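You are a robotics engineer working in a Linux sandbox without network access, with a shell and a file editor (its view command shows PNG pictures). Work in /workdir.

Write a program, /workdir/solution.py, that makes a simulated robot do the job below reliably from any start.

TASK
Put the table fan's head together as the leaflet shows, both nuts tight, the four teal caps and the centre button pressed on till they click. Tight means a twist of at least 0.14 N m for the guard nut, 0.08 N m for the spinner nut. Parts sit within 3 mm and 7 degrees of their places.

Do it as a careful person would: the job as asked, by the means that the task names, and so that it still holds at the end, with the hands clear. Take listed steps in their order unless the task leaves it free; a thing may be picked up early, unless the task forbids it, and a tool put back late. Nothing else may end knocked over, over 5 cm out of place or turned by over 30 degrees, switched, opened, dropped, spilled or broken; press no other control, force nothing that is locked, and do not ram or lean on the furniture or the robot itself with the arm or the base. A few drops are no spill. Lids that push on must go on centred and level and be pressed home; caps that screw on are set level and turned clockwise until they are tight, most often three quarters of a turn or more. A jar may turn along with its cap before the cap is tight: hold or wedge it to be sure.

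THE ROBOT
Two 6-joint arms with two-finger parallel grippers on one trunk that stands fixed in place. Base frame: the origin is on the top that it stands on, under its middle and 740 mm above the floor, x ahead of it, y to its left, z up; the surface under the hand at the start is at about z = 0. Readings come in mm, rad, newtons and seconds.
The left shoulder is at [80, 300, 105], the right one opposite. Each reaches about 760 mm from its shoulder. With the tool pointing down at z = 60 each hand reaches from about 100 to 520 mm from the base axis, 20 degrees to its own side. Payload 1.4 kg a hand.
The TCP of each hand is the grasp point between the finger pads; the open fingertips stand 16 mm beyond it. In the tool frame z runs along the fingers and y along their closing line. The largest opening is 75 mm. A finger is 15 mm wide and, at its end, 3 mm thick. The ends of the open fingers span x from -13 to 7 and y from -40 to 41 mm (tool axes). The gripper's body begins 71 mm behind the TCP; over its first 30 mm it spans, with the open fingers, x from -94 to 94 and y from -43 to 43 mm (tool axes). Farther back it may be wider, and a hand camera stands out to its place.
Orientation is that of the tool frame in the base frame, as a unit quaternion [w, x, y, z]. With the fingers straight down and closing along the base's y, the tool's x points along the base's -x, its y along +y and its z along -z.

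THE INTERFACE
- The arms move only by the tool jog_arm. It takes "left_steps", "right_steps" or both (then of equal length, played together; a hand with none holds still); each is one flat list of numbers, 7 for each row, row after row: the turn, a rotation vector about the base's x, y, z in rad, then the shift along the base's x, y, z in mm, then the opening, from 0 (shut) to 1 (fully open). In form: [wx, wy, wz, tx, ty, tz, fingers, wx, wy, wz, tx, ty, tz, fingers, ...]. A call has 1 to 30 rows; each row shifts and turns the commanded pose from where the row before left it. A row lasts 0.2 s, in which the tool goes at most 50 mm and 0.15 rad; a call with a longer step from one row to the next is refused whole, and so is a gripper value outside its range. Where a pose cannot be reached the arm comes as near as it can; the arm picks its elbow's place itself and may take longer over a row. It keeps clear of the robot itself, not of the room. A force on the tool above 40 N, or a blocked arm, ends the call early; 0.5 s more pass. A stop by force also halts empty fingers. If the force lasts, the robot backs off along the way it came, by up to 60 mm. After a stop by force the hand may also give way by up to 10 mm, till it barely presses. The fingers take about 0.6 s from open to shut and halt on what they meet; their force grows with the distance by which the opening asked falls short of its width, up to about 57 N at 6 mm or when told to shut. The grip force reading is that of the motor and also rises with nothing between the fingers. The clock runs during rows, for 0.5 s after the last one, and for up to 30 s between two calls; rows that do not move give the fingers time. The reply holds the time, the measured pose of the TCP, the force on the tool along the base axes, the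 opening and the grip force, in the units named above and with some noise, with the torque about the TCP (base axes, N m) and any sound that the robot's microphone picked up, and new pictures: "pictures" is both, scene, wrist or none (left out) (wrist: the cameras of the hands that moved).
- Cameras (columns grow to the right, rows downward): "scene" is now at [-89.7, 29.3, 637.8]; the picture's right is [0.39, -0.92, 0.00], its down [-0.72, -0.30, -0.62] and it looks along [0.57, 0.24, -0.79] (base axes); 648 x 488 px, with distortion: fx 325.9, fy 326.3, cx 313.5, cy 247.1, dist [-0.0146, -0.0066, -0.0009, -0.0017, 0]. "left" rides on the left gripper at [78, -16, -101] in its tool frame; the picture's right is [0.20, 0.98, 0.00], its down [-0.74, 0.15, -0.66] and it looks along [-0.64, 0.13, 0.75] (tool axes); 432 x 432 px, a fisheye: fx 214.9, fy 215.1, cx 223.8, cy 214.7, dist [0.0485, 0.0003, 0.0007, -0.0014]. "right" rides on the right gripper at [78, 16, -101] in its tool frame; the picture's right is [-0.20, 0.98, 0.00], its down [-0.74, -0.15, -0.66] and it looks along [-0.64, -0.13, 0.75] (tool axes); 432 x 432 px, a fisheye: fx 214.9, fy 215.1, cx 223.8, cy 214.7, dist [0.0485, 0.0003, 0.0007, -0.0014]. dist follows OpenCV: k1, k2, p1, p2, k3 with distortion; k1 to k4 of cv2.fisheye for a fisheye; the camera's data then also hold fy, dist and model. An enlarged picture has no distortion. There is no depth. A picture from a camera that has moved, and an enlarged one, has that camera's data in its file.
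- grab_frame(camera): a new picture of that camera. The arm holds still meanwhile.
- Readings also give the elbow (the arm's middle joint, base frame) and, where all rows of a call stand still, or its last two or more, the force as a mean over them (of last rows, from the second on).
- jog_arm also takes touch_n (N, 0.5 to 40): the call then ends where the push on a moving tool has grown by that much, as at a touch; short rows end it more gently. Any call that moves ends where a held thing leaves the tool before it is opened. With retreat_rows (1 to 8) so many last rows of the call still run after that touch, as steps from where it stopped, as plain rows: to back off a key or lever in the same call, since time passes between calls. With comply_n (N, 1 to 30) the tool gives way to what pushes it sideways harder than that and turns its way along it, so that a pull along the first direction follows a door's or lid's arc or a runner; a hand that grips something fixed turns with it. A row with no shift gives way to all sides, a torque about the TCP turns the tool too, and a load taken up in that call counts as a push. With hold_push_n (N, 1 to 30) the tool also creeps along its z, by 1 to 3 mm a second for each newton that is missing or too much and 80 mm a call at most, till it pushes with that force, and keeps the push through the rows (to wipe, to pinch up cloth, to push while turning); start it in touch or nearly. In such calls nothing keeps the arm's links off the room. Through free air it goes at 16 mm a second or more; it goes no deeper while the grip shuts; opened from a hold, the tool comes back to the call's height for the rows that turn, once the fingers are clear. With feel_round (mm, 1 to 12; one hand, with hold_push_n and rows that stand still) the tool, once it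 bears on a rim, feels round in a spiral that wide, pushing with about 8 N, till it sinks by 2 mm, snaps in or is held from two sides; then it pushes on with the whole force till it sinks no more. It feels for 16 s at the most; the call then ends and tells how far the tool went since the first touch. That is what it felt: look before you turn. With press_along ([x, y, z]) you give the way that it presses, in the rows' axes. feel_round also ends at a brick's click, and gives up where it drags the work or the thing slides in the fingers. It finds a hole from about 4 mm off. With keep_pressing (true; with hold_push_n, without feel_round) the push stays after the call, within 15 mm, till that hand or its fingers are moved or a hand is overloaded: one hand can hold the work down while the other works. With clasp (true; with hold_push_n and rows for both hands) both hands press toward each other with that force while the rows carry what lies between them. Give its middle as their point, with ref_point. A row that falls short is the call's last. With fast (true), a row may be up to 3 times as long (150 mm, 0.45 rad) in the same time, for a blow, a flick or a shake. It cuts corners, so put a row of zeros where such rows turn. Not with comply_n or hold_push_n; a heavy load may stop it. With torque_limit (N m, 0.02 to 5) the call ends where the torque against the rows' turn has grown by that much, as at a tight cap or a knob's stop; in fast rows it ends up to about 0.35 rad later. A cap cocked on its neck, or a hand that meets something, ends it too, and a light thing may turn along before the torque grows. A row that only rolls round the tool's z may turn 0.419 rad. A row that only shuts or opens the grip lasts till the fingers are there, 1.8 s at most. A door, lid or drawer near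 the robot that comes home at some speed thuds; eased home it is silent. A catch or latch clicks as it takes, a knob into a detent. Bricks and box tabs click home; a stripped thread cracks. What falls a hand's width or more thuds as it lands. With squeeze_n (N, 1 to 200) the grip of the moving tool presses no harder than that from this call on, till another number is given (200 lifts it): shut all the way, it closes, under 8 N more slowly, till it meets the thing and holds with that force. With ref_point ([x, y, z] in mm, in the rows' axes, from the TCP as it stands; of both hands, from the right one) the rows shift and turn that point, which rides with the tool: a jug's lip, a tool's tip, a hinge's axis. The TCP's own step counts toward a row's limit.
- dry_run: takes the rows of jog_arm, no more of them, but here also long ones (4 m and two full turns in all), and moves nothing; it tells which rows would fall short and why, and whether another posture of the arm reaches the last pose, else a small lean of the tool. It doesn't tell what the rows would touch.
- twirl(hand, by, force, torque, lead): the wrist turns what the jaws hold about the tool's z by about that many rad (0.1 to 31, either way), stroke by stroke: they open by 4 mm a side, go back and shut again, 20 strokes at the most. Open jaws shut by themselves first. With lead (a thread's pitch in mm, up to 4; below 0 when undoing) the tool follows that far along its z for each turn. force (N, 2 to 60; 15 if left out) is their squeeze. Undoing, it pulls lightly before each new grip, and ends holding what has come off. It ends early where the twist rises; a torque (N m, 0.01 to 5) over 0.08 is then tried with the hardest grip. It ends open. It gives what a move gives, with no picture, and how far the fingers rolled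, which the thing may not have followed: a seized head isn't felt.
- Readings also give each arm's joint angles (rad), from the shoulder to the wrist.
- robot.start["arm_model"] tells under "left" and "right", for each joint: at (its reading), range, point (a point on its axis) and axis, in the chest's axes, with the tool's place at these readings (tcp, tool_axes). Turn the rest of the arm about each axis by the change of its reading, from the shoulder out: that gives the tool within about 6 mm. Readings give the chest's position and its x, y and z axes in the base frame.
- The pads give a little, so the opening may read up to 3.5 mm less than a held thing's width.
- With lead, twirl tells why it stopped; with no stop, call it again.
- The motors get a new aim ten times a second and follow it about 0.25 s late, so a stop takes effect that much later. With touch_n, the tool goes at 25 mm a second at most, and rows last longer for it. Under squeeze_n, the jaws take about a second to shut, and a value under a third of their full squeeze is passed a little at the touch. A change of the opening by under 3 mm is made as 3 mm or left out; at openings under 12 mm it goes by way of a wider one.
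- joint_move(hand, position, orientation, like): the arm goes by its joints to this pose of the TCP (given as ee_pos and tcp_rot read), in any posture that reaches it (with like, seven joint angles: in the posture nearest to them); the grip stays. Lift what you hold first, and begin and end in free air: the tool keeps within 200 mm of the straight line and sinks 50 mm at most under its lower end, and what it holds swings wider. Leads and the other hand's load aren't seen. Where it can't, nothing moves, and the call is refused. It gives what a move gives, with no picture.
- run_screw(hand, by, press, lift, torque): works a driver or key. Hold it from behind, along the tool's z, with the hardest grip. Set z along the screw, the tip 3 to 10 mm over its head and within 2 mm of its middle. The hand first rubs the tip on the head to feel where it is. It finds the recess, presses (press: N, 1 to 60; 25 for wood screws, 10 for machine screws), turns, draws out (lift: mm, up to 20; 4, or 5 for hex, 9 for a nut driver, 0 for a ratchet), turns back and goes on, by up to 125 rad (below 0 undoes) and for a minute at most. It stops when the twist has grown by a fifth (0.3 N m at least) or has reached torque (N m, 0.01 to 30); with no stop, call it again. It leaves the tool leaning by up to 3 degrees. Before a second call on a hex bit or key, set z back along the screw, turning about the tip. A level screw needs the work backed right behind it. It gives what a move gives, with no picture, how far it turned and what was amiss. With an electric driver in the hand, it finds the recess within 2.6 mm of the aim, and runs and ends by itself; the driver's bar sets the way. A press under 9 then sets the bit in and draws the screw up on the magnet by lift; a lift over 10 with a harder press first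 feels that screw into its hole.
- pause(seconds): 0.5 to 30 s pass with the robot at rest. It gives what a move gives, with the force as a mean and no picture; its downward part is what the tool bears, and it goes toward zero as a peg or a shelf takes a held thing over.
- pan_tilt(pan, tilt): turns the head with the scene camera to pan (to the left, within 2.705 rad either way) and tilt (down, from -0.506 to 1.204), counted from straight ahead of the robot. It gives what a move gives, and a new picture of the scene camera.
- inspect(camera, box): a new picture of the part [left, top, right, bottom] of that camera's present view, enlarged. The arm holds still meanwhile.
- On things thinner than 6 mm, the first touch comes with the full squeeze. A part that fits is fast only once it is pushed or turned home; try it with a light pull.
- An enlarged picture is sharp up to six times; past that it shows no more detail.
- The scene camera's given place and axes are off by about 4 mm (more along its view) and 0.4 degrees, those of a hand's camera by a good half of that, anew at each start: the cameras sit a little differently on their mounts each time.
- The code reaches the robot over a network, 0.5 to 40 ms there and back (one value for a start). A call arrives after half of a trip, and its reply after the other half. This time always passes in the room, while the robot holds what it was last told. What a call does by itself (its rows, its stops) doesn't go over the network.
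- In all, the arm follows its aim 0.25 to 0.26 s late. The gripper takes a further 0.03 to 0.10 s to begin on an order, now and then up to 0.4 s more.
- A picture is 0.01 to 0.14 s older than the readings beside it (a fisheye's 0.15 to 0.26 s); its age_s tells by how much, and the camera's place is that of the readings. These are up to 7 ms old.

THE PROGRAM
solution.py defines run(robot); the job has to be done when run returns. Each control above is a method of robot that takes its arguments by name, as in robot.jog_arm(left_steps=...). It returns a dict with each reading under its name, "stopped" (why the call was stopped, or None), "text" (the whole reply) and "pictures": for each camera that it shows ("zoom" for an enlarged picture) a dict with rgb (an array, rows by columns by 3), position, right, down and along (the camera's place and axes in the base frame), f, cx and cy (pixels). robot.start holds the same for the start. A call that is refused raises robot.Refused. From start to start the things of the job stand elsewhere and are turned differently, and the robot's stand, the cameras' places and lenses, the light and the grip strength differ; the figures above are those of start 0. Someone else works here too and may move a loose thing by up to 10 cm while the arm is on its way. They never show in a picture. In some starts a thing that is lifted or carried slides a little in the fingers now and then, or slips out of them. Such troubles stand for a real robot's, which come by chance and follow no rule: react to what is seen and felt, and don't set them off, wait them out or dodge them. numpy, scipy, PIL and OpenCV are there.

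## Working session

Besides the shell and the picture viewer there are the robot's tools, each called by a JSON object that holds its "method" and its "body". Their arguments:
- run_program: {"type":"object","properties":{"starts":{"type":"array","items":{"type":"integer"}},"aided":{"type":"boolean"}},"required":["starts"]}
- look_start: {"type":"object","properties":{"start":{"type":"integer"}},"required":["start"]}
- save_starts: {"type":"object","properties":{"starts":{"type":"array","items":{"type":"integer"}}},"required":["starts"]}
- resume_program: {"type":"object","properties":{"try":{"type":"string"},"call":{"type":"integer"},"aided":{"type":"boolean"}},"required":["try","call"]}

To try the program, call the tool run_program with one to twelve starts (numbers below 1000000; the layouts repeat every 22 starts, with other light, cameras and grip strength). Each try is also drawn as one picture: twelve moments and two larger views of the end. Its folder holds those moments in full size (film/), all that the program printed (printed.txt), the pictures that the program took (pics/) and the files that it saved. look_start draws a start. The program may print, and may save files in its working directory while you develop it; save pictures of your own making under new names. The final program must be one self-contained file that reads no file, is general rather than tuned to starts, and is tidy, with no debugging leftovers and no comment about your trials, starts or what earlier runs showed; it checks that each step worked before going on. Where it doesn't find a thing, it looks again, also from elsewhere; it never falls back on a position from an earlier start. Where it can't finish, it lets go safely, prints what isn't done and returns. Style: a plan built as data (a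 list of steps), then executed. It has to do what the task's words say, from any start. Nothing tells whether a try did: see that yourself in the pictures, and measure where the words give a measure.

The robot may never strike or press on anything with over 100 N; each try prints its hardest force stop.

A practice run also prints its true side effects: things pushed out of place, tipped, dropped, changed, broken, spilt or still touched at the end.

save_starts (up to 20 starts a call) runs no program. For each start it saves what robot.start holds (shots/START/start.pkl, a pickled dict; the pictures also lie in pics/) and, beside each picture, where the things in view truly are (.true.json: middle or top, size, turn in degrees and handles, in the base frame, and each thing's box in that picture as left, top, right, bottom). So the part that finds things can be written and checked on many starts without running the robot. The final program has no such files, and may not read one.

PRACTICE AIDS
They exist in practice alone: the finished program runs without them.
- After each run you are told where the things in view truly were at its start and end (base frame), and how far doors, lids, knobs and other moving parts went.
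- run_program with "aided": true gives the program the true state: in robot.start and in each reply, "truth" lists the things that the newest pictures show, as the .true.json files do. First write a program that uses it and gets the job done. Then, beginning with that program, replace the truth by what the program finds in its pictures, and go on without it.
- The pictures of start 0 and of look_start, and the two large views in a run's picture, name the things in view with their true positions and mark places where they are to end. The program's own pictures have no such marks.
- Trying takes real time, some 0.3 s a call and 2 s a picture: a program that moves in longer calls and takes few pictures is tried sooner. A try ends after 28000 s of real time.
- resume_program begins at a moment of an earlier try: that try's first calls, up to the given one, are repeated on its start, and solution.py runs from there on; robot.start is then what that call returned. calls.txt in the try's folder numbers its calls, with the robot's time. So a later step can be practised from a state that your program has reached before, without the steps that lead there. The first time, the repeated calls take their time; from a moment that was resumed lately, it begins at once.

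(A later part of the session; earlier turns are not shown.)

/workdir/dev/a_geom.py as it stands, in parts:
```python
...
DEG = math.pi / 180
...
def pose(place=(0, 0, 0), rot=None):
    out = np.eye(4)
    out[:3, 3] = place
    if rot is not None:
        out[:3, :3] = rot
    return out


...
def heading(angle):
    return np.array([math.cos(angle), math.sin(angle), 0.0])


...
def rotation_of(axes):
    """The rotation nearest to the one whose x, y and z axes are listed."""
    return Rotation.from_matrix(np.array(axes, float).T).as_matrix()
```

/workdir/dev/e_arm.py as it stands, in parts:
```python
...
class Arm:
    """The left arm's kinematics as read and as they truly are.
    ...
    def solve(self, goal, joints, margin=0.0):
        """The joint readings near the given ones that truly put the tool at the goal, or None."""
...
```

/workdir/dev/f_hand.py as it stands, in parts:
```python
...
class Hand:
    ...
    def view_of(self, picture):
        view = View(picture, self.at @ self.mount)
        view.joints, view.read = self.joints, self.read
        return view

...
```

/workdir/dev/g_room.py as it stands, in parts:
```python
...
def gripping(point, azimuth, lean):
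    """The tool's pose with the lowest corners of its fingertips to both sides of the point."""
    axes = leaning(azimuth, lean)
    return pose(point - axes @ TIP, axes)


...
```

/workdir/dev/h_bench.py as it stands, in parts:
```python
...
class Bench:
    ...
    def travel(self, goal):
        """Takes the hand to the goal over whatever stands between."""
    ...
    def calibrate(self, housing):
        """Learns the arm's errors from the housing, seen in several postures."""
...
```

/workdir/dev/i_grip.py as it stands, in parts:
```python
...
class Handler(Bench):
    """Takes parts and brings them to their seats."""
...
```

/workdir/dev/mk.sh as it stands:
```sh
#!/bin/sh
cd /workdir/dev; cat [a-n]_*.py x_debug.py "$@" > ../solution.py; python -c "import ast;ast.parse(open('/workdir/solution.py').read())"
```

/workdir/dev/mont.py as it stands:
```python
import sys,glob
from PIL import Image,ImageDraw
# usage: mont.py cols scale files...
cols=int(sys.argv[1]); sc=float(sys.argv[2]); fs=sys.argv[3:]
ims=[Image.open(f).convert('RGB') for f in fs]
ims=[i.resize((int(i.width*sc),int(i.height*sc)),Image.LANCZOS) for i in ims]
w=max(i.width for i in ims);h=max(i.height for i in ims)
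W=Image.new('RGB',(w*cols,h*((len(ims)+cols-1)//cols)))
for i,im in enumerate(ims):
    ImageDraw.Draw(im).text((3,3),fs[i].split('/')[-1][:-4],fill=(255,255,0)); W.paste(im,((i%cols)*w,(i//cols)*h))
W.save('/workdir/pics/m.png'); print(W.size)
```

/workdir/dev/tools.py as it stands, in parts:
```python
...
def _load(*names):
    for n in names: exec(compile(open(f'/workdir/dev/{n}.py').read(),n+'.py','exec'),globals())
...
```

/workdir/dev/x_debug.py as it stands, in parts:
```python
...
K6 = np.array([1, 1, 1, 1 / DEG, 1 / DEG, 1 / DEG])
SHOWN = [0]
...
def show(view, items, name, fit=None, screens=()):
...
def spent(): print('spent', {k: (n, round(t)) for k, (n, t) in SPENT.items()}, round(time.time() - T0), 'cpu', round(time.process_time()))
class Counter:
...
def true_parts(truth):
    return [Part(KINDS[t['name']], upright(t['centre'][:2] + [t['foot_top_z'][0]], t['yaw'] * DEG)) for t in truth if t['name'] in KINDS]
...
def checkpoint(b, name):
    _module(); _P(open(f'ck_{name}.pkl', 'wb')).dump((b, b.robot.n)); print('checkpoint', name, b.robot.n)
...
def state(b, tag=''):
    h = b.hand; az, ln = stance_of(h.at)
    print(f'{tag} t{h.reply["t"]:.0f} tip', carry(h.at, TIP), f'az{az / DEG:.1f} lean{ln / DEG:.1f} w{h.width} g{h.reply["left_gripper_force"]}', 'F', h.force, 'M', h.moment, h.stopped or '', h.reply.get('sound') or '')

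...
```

View /workdir/pics/m.png

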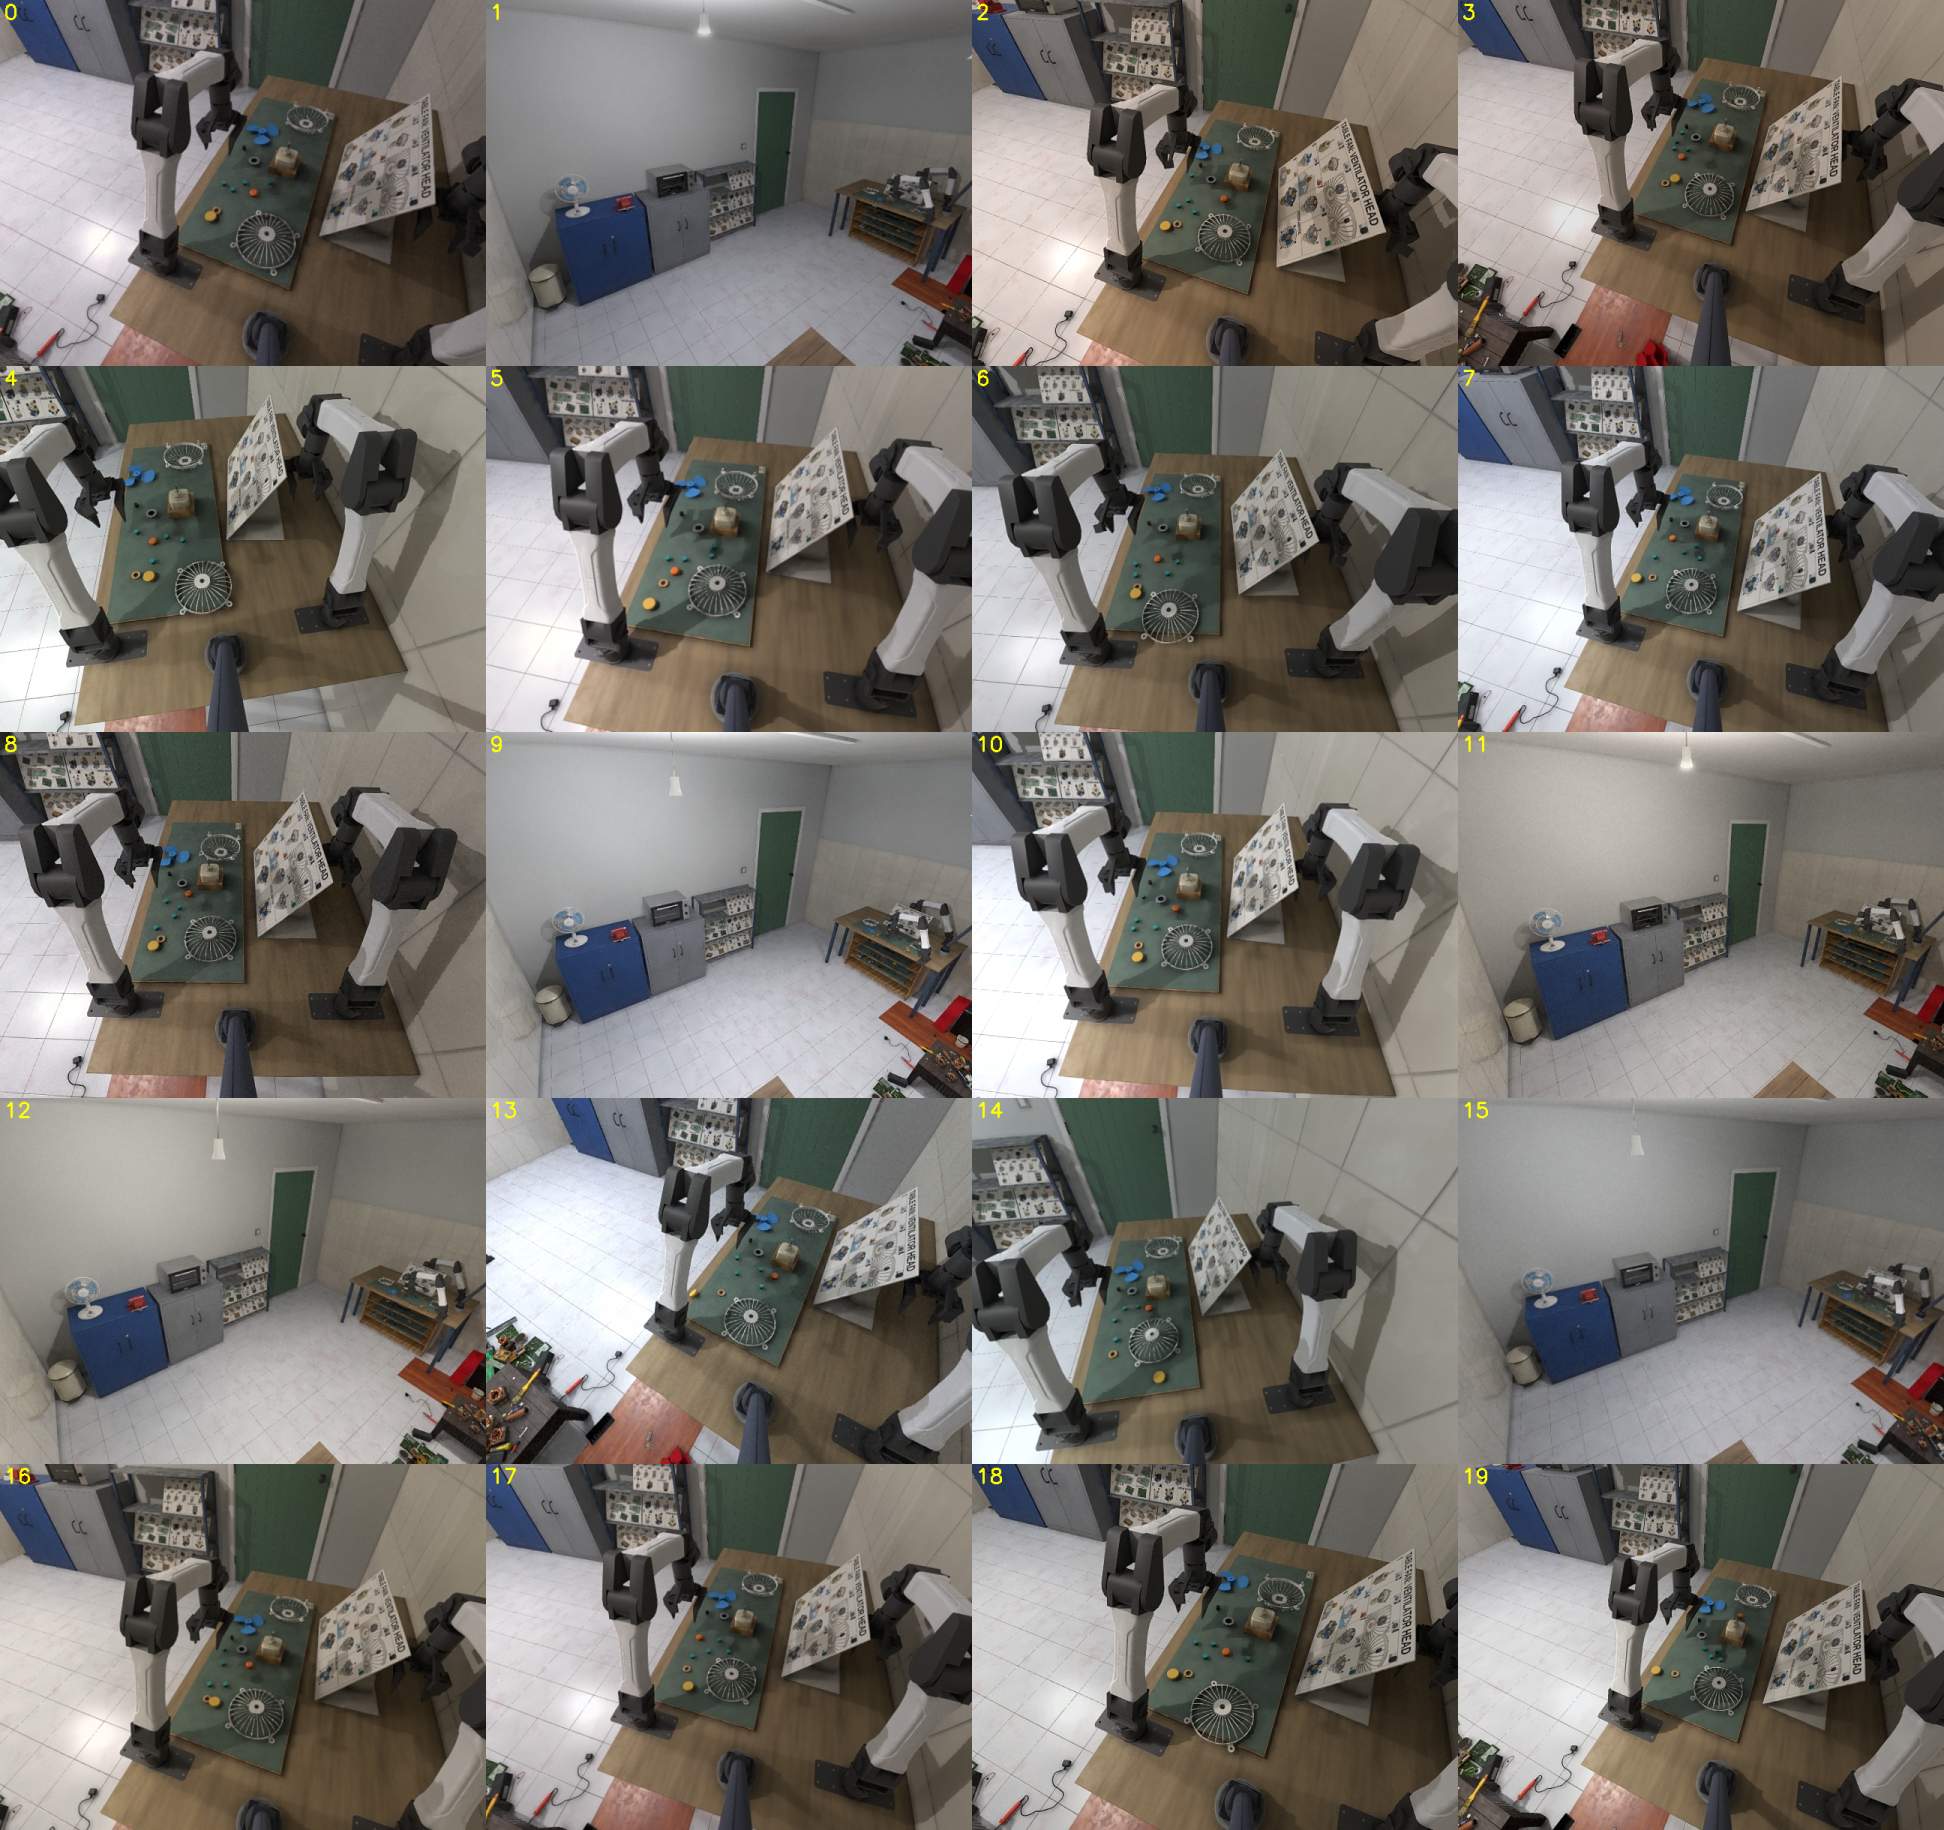

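```bash
cd /workdir/dev; cat > t2.py <<'E'
exec(open('tools.py').read()); _load('g_room')
st=pickle.load(open('../shots/0/start.pkl','rb')); arm=Arm(st); print(arm.limits.T, arm.pivots)
mount=pose((78,-16,-101),rotation_of([[0.2,.98,0],[-.74,.15,-.66],[-.64,.13,.75]]))
for lean in (-20,-10,0,10,20,30):
    out=[]
    for r in (120,160,200,250,300,350,400,450,500,550,600):
        zs=[z for z in range(10,420,10) if arm.solve(gripping(np.array([60+r,300,z]),0,lean*DEG),arm.home,0.03) is not None]
        out.append(f'{r}:{min(zs)}-{max(zs)}' if zs else f'{r}:-')
    print(lean,' '.join(out))
E
python t2.py; cd ..; python dev/mont.py 5 0.85 shots/{0,1,2,3,4,5,8,9,11,12,13,14,15,18,19}/pics/000_left.png
```

```text
[[-2.58 -1.54  0.03 -1.54  0.03 -2.06]
 [ 3.02  2.06  3.05  1.54  3.11  2.06]] [[ 60.  299.9  63.9]
 [ 80.  299.7 104.8]
 [196.  299.  342. ]
 [447.2 297.4 365.1]
 [484.9 297.1 290.2]
 [444.5 297.2 255.8]]
-20 120:10-100 160:10-100 200:10-90 250:10-70 300:10-40 350:- 400:- 450:- 500:- 550:- 600:-
-10 120:10-110 160:10-120 200:10-120 250:10-110 300:10-90 350:10-60 400:- 450:- 500:- 550:- 600:-
0 120:10-130 160:10-150 200:10-150 250:10-150 300:10-140 350:10-120 400:10-80 450:10-10 500:- 550:- 600:-
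10 120:10-150 160:10-170 200:10-180 250:10-190 300:10-180 350:10-170 400:10-140 450:10-100 500:10-10 550:- 600:-
20 120:10-180 160:10-200 200:10-220 250:10-230 300:10-230 350:10-220 400:10-200 450:10-170 500:10-110 550:- 600:-
30 120:10-210 160:10-240 200:10-260 250:10-270 300:10-280 350:10-270 400:10-260 450:10-230 500:10-180 550:10-110 600:-
(1835, 1101)
```

View /workdir/pics/m.png

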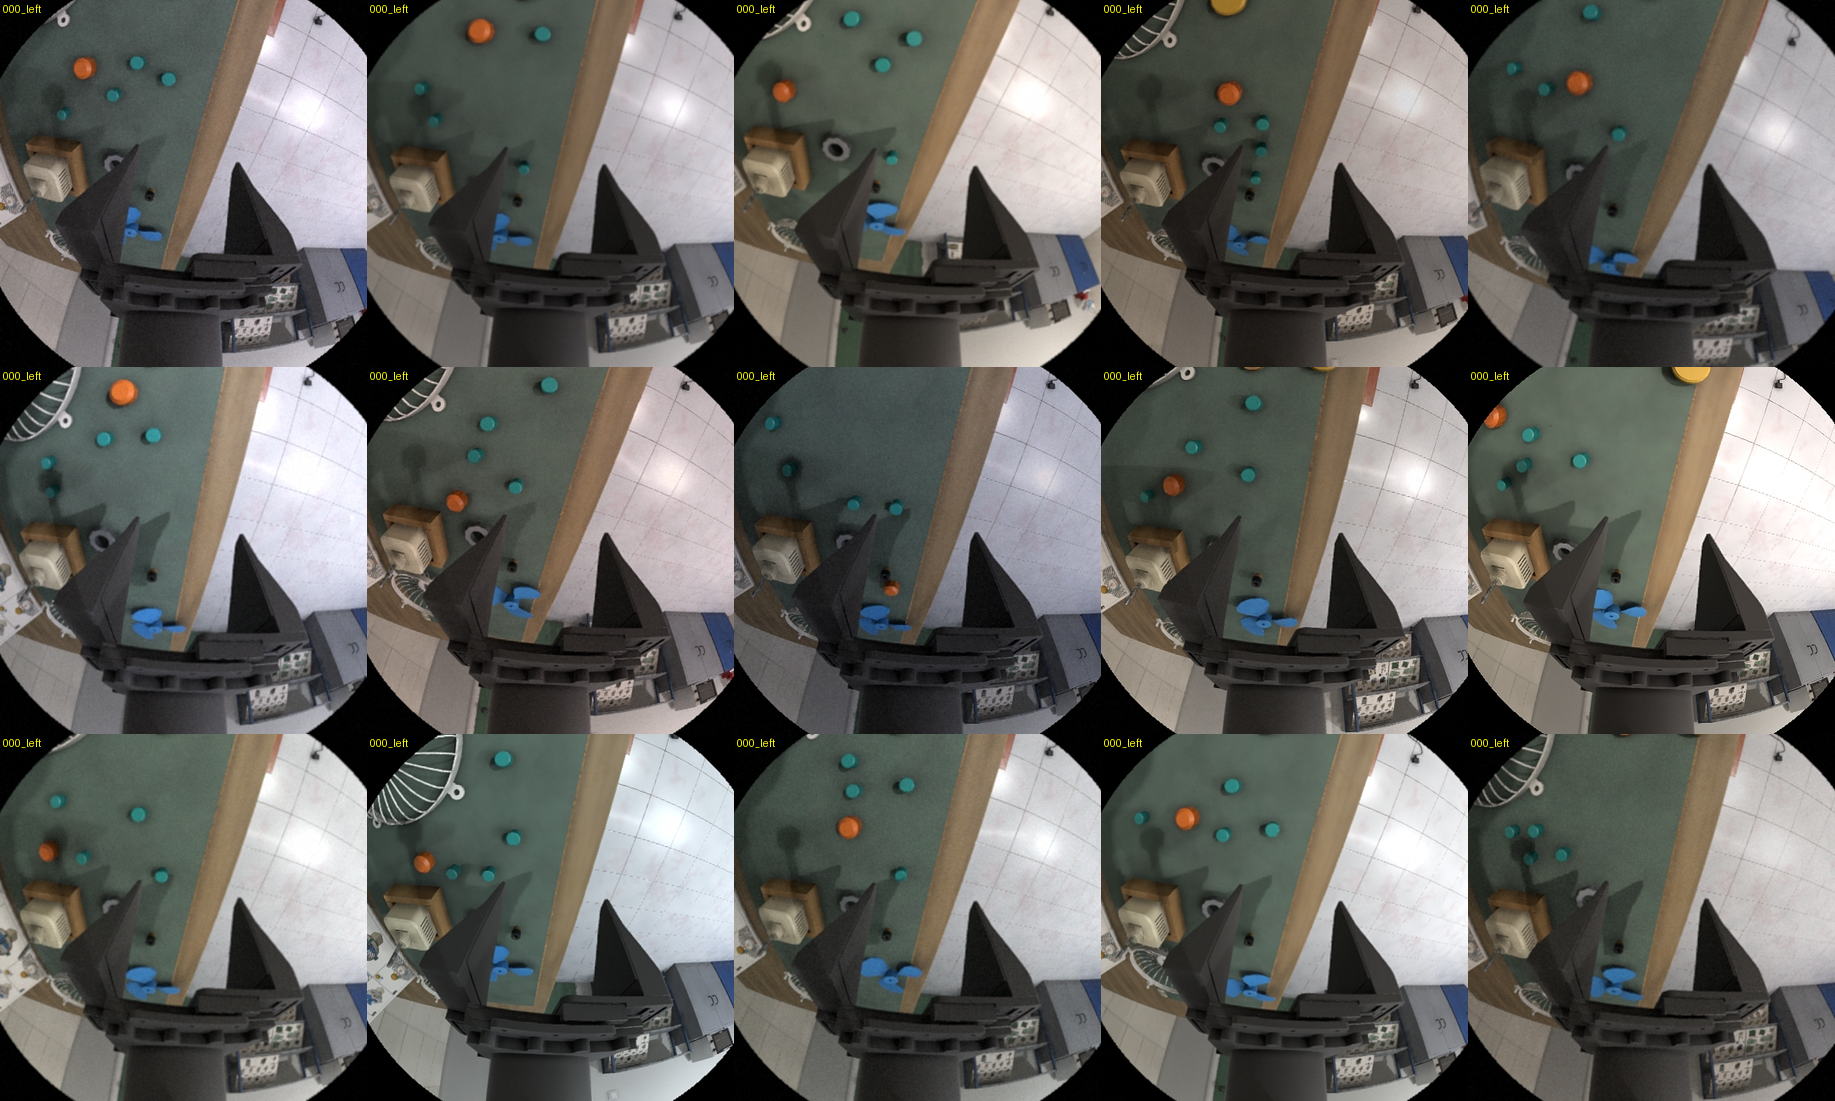

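```bash
cd /workdir/dev; cat > x4.py <<'E'
def run(robot):
    t0 = time.time(); robot = Counter(robot); b = Handler(robot); h = b.hand; arm = b.arm
    truth = robot.start['truth']; b.parts = true_parts(truth); P = {p.kind.name: p for p in b.parts}; H = P['housing']
    def lookout(r, bearing, z, lean, name):
        point = np.r_[arm.pivots[0, :2], z] + r * heading(bearing * DEG)
        b.travel(gripping(point, bearing * DEG, lean * DEG)); reply = robot.grab_frame(camera='left')
        v = h.view_of(reply['pictures']['left']); show(v, [(p.kind.mesh, p.at) for p in b.parts], name)
        pickle.dump((reply.get('truth'), h.at, h.width), open(f'dbg/{SHOWN[0]:03d}.truth', 'wb')); state(b, name)
    lookout(300, -15, 170, 10, 'first')
    b.calibrate(H); print('mount', h.mount[:3, 3]); print(arm.fix[:12] / DEG, arm.fix[12:] * np.tile(K6, 2), len(arm.sightings))
    h.opening = 0
    for k, s in enumerate([(490, -8, 175, 30), (340, -20, 165, 10), (200, -50, 170, 10), (170, -12, 150, 5)]): lookout(*s, f'look{k}')
    checkpoint(b, 'cal'); print('wall', t0, time.time()); spent()
E
sh mk.sh x4.py
```

```text
(no output)
```

{"method": "run_program", "body": {"starts": [1,9,13,15], "aided": true}}

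```text
start 1: the program ran to its end; ended at 47 s after 64 calls; force stops 0; side effects: none; picture: runs/031_start1/film.png
truly, at the start (base frame, mm): rear guard middle [775.0, 83.0, 35.0], turned 180.0 degrees; shaft spacer middle [535.0, 260.0, 24.0], turned -180.0 degrees; fan propeller middle [642.0, 231.0, 21.0], turned 180.0 degrees; front guard middle [169.0, 112.0, 32.0], turned -5.0 degrees; spinner nut middle [305.0, 200.0, 20.0], turned -125.0 degrees; guard cap middle [470.0, 265.0, 18.0], turned 180.0 degrees; guard cap middle [414.0, 138.0, 18.0], turned 44.0 degrees; guard cap middle [371.0, 122.0, 18.0], turned -102.0 degrees; guard cap middle [303.0, 265.0, 18.0], turned 44.0 degrees; centre button middle [227.0, 258.0, 18.0], turned -55.0 degrees; fan head leaflet middle [467.0, -166.0, 133.0], turned 178.0 degrees; fan job board middle [510.0, 145.0, 21.0], turned 180.0 degrees; fan housing middle [510.0, 100.0, 69.0], turned 180.0 degrees; stabiliser job board middle [510.0, -63.0, -173.0], turned 180.0 degrees
truly, at the end (base frame, mm): rear guard middle [775.0, 83.0, 35.0], turned 180.0 degrees; fan propeller middle [642.0, 231.0, 21.0], turned 180.0 degrees; front guard middle [169.0, 112.0, 32.0], turned -5.0 degrees; guard nut middle [522.0, 202.0, 17.0], turned 27.0 degrees; spinner nut middle [305.0, 200.0, 20.0], turned -125.0 degrees; guard cap middle [414.0, 138.0, 18.0], turned 44.0 degrees; guard cap middle [371.0, 122.0, 18.0], turned -102.0 degrees; guard cap middle [303.0, 265.0, 18.0], turned 44.0 degrees; centre button middle [227.0, 258.0, 18.0], turned -55.0 degrees; fan head leaflet middle [467.0, -166.0, 133.0], turned 178.0 degrees; fan job board middle [510.0, 145.0, 21.0], turned 180.0 degrees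; fan housing middle [510.0, 100.0, 69.0], turned 180.0 degrees; stabiliser job board middle [510.0, -63.0, -173.0], turned 180.0 degrees
first t3 tip [347.14 224.01 169.55] az-15.0 lean9.9 w75.1 g0.1 F [0.72 -0.32 0.38] M [0.01 0.03 0.03]  
mount [81.18 -15.04 -102.15]
[-0.19 -1.14 0.33 0.88 -0.17 -0.87 0.00 0.08 0.04 0.29 0.51 -0.00] [6.77 -1.97 -5.65 0.19 -0.57 0.05 -1.63 -0.20 -0.92 0.29 0.01 0.03] 9
look0 t38 tip [541.56 230.00 177.58] az-7.5 lean30.2 w0.0 g42.6 F [-0.88 -0.18 -0.21] M [0.00 -0.01 0.04]  
look1 t41 tip [382.15 185.17 163.67] az-19.9 lean10.1 w0.0 g42.9 F [0.70 -0.25 0.19] M [0.00 0.00 0.02]  
look2 t44 tip [189.62 144.85 172.39] az-50.0 lean10.3 w0.0 g42.9 F [0.51 -0.53 0.17] M [-0.02 -0.03 -0.01]  
look3 t47 tip [229.44 263.47 151.15] az-12.5 lean4.8 w0.0 g42.8 F [0.52 -0.14 0.03] M [-0.01 0.01 -0.01]  
checkpoint cal 64
wall 1798164214.7501655 1798164257.83663
spent {'pause': (18, 12), 'grab_frame': (6, 4), 'dry_run': (14, 2), 'jog_arm': (14, 16), 'inspect': (12, 7)} 43 cpu 2
spent {'pause': (18, 12), 'grab_frame': (6, 4), 'dry_run': (14, 2), 'jog_arm': (14, 16), 'inspect': (12, 7)} 43 cpu 2

start 9: the program ran to its end; ended at 49 s after 66 calls; force stops 0; side effects: none; picture: runs/031_start9/film.png
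truly, at the start (base frame, mm): rear guard middle [775.0, 83.0, 35.0], turned -180.0 degrees; shaft spacer middle [535.0, 260.0, 24.0], turned -180.0 degrees; fan propeller middle [698.0, 261.0, 21.0], turned -177.0 degrees; front guard middle [195.0, 96.0, 32.0], turned -180.0 degrees; guard nut middle [490.0, 205.0, 17.0], turned -180.0 degrees; spinner nut middle [572.0, 271.0, 20.0], turned 82.0 degrees; guard cap middle [332.0, 105.0, 18.0], turned 138.0 degrees; guard cap middle [422.0, 265.0, 18.0], turned -180.0 degrees; guard cap middle [389.0, 126.0, 18.0], turned 109.0 degrees; guard cap middle [425.0, 214.0, 18.0], turned -121.0 degrees; centre button middle [228.0, 294.0, 18.0], turned -113.0 degrees; fan head leaflet middle [484.0, -181.0, 133.0], turned 175.0 degrees; fan job board middle [510.0, 145.0, 21.0], turned -180.0 degrees; fan housing middle [510.0, 100.0, 69.0], turned -180.0 degrees; stabiliser job board middle [510.0, -63.0, -173.0], turned 180.0 degrees
truly, at the end (base frame, mm): rear guard middle [775.0, 83.0, 35.0], turned -180.0 degrees; fan propeller middle [698.0, 261.0, 21.0], turned -177.0 degrees; front guard middle [195.0, 96.0, 32.0], turned -180.0 degrees; guard nut middle [490.0, 205.0, 17.0], turned -180.0 degrees; spinner nut middle [572.0, 271.0, 20.0], turned 82.0 degrees; guard cap middle [332.0, 105.0, 18.0], turned 138.0 degrees; guard cap middle [389.0, 126.0, 18.0], turned 109.0 degrees; guard cap middle [425.0, 214.0, 18.0], turned -121.0 degrees; centre button middle [228.0, 294.0, 18.0], turned -113.0 degrees; fan head leaflet middle [484.0, -181.0, 133.0], turned 175.0 degrees; fan job board middle [510.0, 145.0, 21.0], turned -180.0 degrees; fan housing middle [510.0, 100.0, 69.0], turned -180.0 degrees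; stabiliser job board middle [510.0, -63.0, -173.0], turned 180.0 degrees
first t4 tip [351.10 221.60 169.45] az-14.9 lean9.8 w75.0 g0.0 F [0.40 0.08 0.00] M [-0.02 0.00 0.00]  
mount [77.56 -17.17 -97.00]
[-0.25 -1.05 0.12 0.77 -1.33 -1.07 0.00 0.07 0.09 0.11 0.35 0.00] [7.60 -1.31 -5.23 0.40 -0.52 0.39 -1.31 -0.15 -0.91 0.22 0.03 0.02] 9
look0 t40 tip [544.08 233.56 176.95] az-7.4 lean30.3 w0.0 g42.0 F [-0.90 0.31 -0.10] M [-0.02 0.00 0.03]  
look1 t43 tip [382.08 182.25 163.03] az-20.0 lean10.0 w0.0 g42.1 F [0.44 0.11 0.41] M [0.00 0.03 0.04]  
look2 t46 tip [189.35 146.66 170.29] az-50.1 lean10.3 w0.0 g42.4 F [-0.08 0.04 0.09] M [0.03 0.00 0.02]  
look3 t49 tip [225.30 264.90 150.59] az-12.0 lean4.9 w0.0 g42.4 F [0.10 -0.03 0.24] M [0.01 0.00 0.02]  
checkpoint cal 66
wall 1798164214.9700875 1798164258.688745
spent {'pause': (20, 12), 'grab_frame': (6, 4), 'dry_run': (14, 2), 'jog_arm': (14, 15), 'inspect': (12, 8)} 44 cpu 2
spent {'pause': (20, 12), 'grab_frame': (6, 4), 'dry_run': (14, 2), 'jog_arm': (14, 15), 'inspect': (12, 8)} 44 cpu 2

start 13: the program ran to its end; ended at 42 s after 61 calls; force stops 0; side effects: none; picture: runs/031_start13/film.png
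truly, at the start (base frame, mm): rear guard middle [775.0, 83.0, 35.0], turned -180.0 degrees; shaft spacer middle [535.0, 260.0, 24.0], turned -180.0 degrees; fan propeller middle [690.0, 264.0, 21.0], turned 69.0 degrees; front guard middle [206.0, 107.0, 32.0], turned 10.0 degrees; guard nut middle [490.0, 205.0, 17.0], turned -180.0 degrees; spinner nut middle [412.0, 105.0, 20.0], turned 128.0 degrees; guard cap middle [346.0, 128.0, 18.0], turned 123.0 degrees; guard cap middle [356.0, 231.0, 18.0], turned -31.0 degrees; guard cap middle [416.0, 161.0, 18.0], turned 77.0 degrees; guard cap middle [424.0, 265.0, 18.0], turned 7.0 degrees; centre button middle [206.0, 321.0, 13.0], turned 158.0 degrees; fan job board middle [510.0, 145.0, 21.0], turned -180.0 degrees; fan housing middle [510.0, 100.0, 69.0], turned -180.0 degrees; fan head leaflet middle [584.0, -146.0, 133.0], turned -179.0 degrees
truly, at the end (base frame, mm): rear guard middle [775.0, 83.0, 35.0], turned -180.0 degrees; fan propeller middle [690.0, 264.0, 21.0], turned 69.0 degrees; front guard middle [206.0, 107.0, 32.0], turned 10.0 degrees; guard nut middle [490.0, 205.0, 17.0], turned -180.0 degrees; spinner nut middle [412.0, 105.0, 20.0], turned 128.0 degrees; guard cap middle [346.0, 128.0, 18.0], turned 123.0 degrees; guard cap middle [356.0, 231.0, 18.0], turned -31.0 degrees; guard cap middle [416.0, 161.0, 18.0], turned 77.0 degrees; guard cap middle [424.0, 265.0, 18.0], turned 7.0 degrees; centre button middle [206.0, 321.0, 13.0], turned 158.0 degrees; fan head leaflet middle [584.0, -146.0, 133.0], turned -179.0 degrees; fan job board middle [510.0, 145.0, 21.0], turned -180.0 degrees; fan housing middle [510.0, 100.0, 69.0], turned -180.0 degrees
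first t3 tip [352.13 222.47 168.64] az-14.6 lean9.9 w74.9 g0.1 F [0.58 -0.14 0.31] M [0.01 -0.03 0.00]  
mount [78.51 -16.20 -100.29]
[-0.28 -1.39 -0.30 2.13 -1.53 -0.53 0.00 0.08 0.06 0.27 0.30 -0.00] [9.34 0.35 -5.34 0.13 -0.06 0.29 -1.34 -0.23 -0.43 0.19 -0.03 0.02] 9
look0 t34 tip [547.25 231.62 174.43] az-7.7 lean30.3 w0.0 g39.2 F [-0.26 -0.10 -0.17] M [-0.03 -0.01 0.00]  
look1 t36 tip [379.12 183.38 163.68] az-20.1 lean9.7 w0.0 g39.6 F [0.94 -0.39 0.29] M [0.02 0.01 -0.02]  
look2 t40 tip [189.01 146.46 169.59] az-49.8 lean9.8 w0.0 g39.7 F [0.19 0.13 0.61] M [-0.02 0.00 -0.01]  
look3 t42 tip [226.80 263.26 150.69] az-12.4 lean5.0 w0.0 g39.9 F [0.25 -0.21 0.15] M [-0.01 -0.01 -0.01]  
checkpoint cal 61
wall 1798164214.6004097 1798164256.2884917
spent {'pause': (15, 10), 'grab_frame': (6, 4), 'dry_run': (14, 2), 'jog_arm': (14, 16), 'inspect': (12, 9)} 42 cpu 2
spent {'pause': (15, 10), 'grab_frame': (6, 4), 'dry_run': (14, 2), 'jog_arm': (14, 16), 'inspect': (12, 9)} 42 cpu 2

start 15: the program ran to its end; ended at 47 s after 64 calls; force stops 0; side effects: none; picture: runs/031_start15/film.png
truly, at the start (base frame, mm): rear guard middle [775.0, 83.0, 35.0], turned 180.0 degrees; shaft spacer middle [535.0, 260.0, 24.0], turned -180.0 degrees; fan propeller middle [663.0, 278.0, 21.0], turned 108.0 degrees; front guard middle [205.0, 77.0, 32.0], turned -176.0 degrees; guard nut middle [490.0, 205.0, 17.0], turned 180.0 degrees; spinner nut middle [376.0, 202.0, 20.0], turned -164.0 degrees; guard cap middle [334.0, 205.0, 18.0], turned -54.0 degrees; guard cap middle [302.0, 197.0, 18.0], turned -75.0 degrees; guard cap middle [322.0, 261.0, 18.0], turned 15.0 degrees; guard cap middle [427.0, 270.0, 18.0], turned -34.0 degrees; fan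 head leaflet middle [505.0, -176.0, 133.0], turned -179.0 degrees; fan job board middle [510.0, 145.0, 21.0], turned -180.0 degrees; fan housing middle [510.0, 100.0, 69.0], turned -180.0 degrees
truly, at the end (base frame, mm): rear guard middle [775.0, 83.0, 35.0], turned 180.0 degrees; fan propeller middle [663.0, 278.0, 21.0], turned 108.0 degrees; front guard middle [205.0, 77.0, 32.0], turned -176.0 degrees; guard nut middle [490.0, 205.0, 17.0], turned 180.0 degrees; spinner nut middle [376.0, 202.0, 20.0], turned -164.0 degrees; guard cap middle [334.0, 205.0, 18.0], turned -54.0 degrees; guard cap middle [302.0, 197.0, 18.0], turned -75.0 degrees; guard cap middle [322.0, 261.0, 18.0], turned 15.0 degrees; centre button middle [184.0, 254.0, 18.0], turned 135.0 degrees; fan head leaflet middle [505.0, -176.0, 133.0], turned -179.0 degrees; fan job board middle [510.0, 145.0, 21.0], turned -180.0 degrees; fan housing middle [510.0, 100.0, 69.0], turned -180.0 degrees
first t4 tip [351.53 222.35 169.74] az-14.8 lean10.0 w75.0 g0.1 F [0.32 -0.02 0.03] M [-0.02 0.01 0.00]  
mount [78.83 -16.59 -96.06]
[-0.11 -1.20 -0.39 0.57 -1.18 -1.05 0.00 0.08 0.05 0.28 0.37 -0.00] [2.85 -0.09 -3.73 0.29 -0.08 0.32 -1.07 -0.22 -0.06 0.24 0.29 0.03] 9
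look0 t38 tip [543.98 231.73 176.99] az-7.5 lean30.1 w0.0 g44.8 F [-0.80 0.01 -0.60] M [0.00 -0.02 -0.01]  
look1 t41 tip [380.71 182.89 163.22] az-20.2 lean10.0 w0.0 g44.9 F [-0.08 0.21 0.02] M [0.01 0.01 -0.02]  
look2 t44 tip [189.65 146.75 169.08] az-49.8 lean10.2 w0.0 g45.7 F [0.20 -0.08 -0.08] M [-0.01 -0.02 0.01]  
look3 t47 tip [225.22 263.16 149.65] az-12.1 lean5.2 w0.0 g44.5 F [0.01 -0.05 0.20] M [0.02 -0.01 0.03]  
checkpoint cal 64
wall 1798164215.5971317 1798164259.0294945
spent {'pause': (18, 13), 'grab_frame': (6, 4), 'dry_run': (14, 2), 'jog_arm': (14, 15), 'inspect': (12, 8)} 43 cpu 2
spent {'pause': (18, 13), 'grab_frame': (6, 4), 'dry_run': (14, 2), 'jog_arm': (14, 15), 'inspect': (12, 8)} 43 cpu 2
```

```bash
cd /workdir; grep -h wall runs/03[1-4]*/printed.txt
```

```text
wall 1798164214.7501655 1798164257.83663
wall 1798164214.6004097 1798164256.2884917
wall 1798164215.5971317 1798164259.0294945
wall 1798164214.9700875 1798164258.688745
```

```bash
cd /workdir; ls runs/031_start13/dbg | tr '\n' ' '; python dev/mont.py 5 0.6 runs/031_start{1,9,13,15}/dbg/{001,013,014,015,016}.jpg
```

```text
001.jpg 001.pkl 001.truth 002.jpg 002.pkl 003.jpg 003.pkl 004.jpg 004.pkl 005.jpg 005.pkl 006.jpg 006.pkl 007.jpg 007.pkl 008.jpg 008.pkl 009.jpg 009.pkl 010.jpg 010.pkl 011.jpg 011.pkl 012.jpg 012.pkl 013.jpg 013.pkl 013.truth 014.jpg 014.pkl 014.truth 015.jpg 015.pkl 015.truth 016.jpg 016.pkl 016.truth (1940, 1552)
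```

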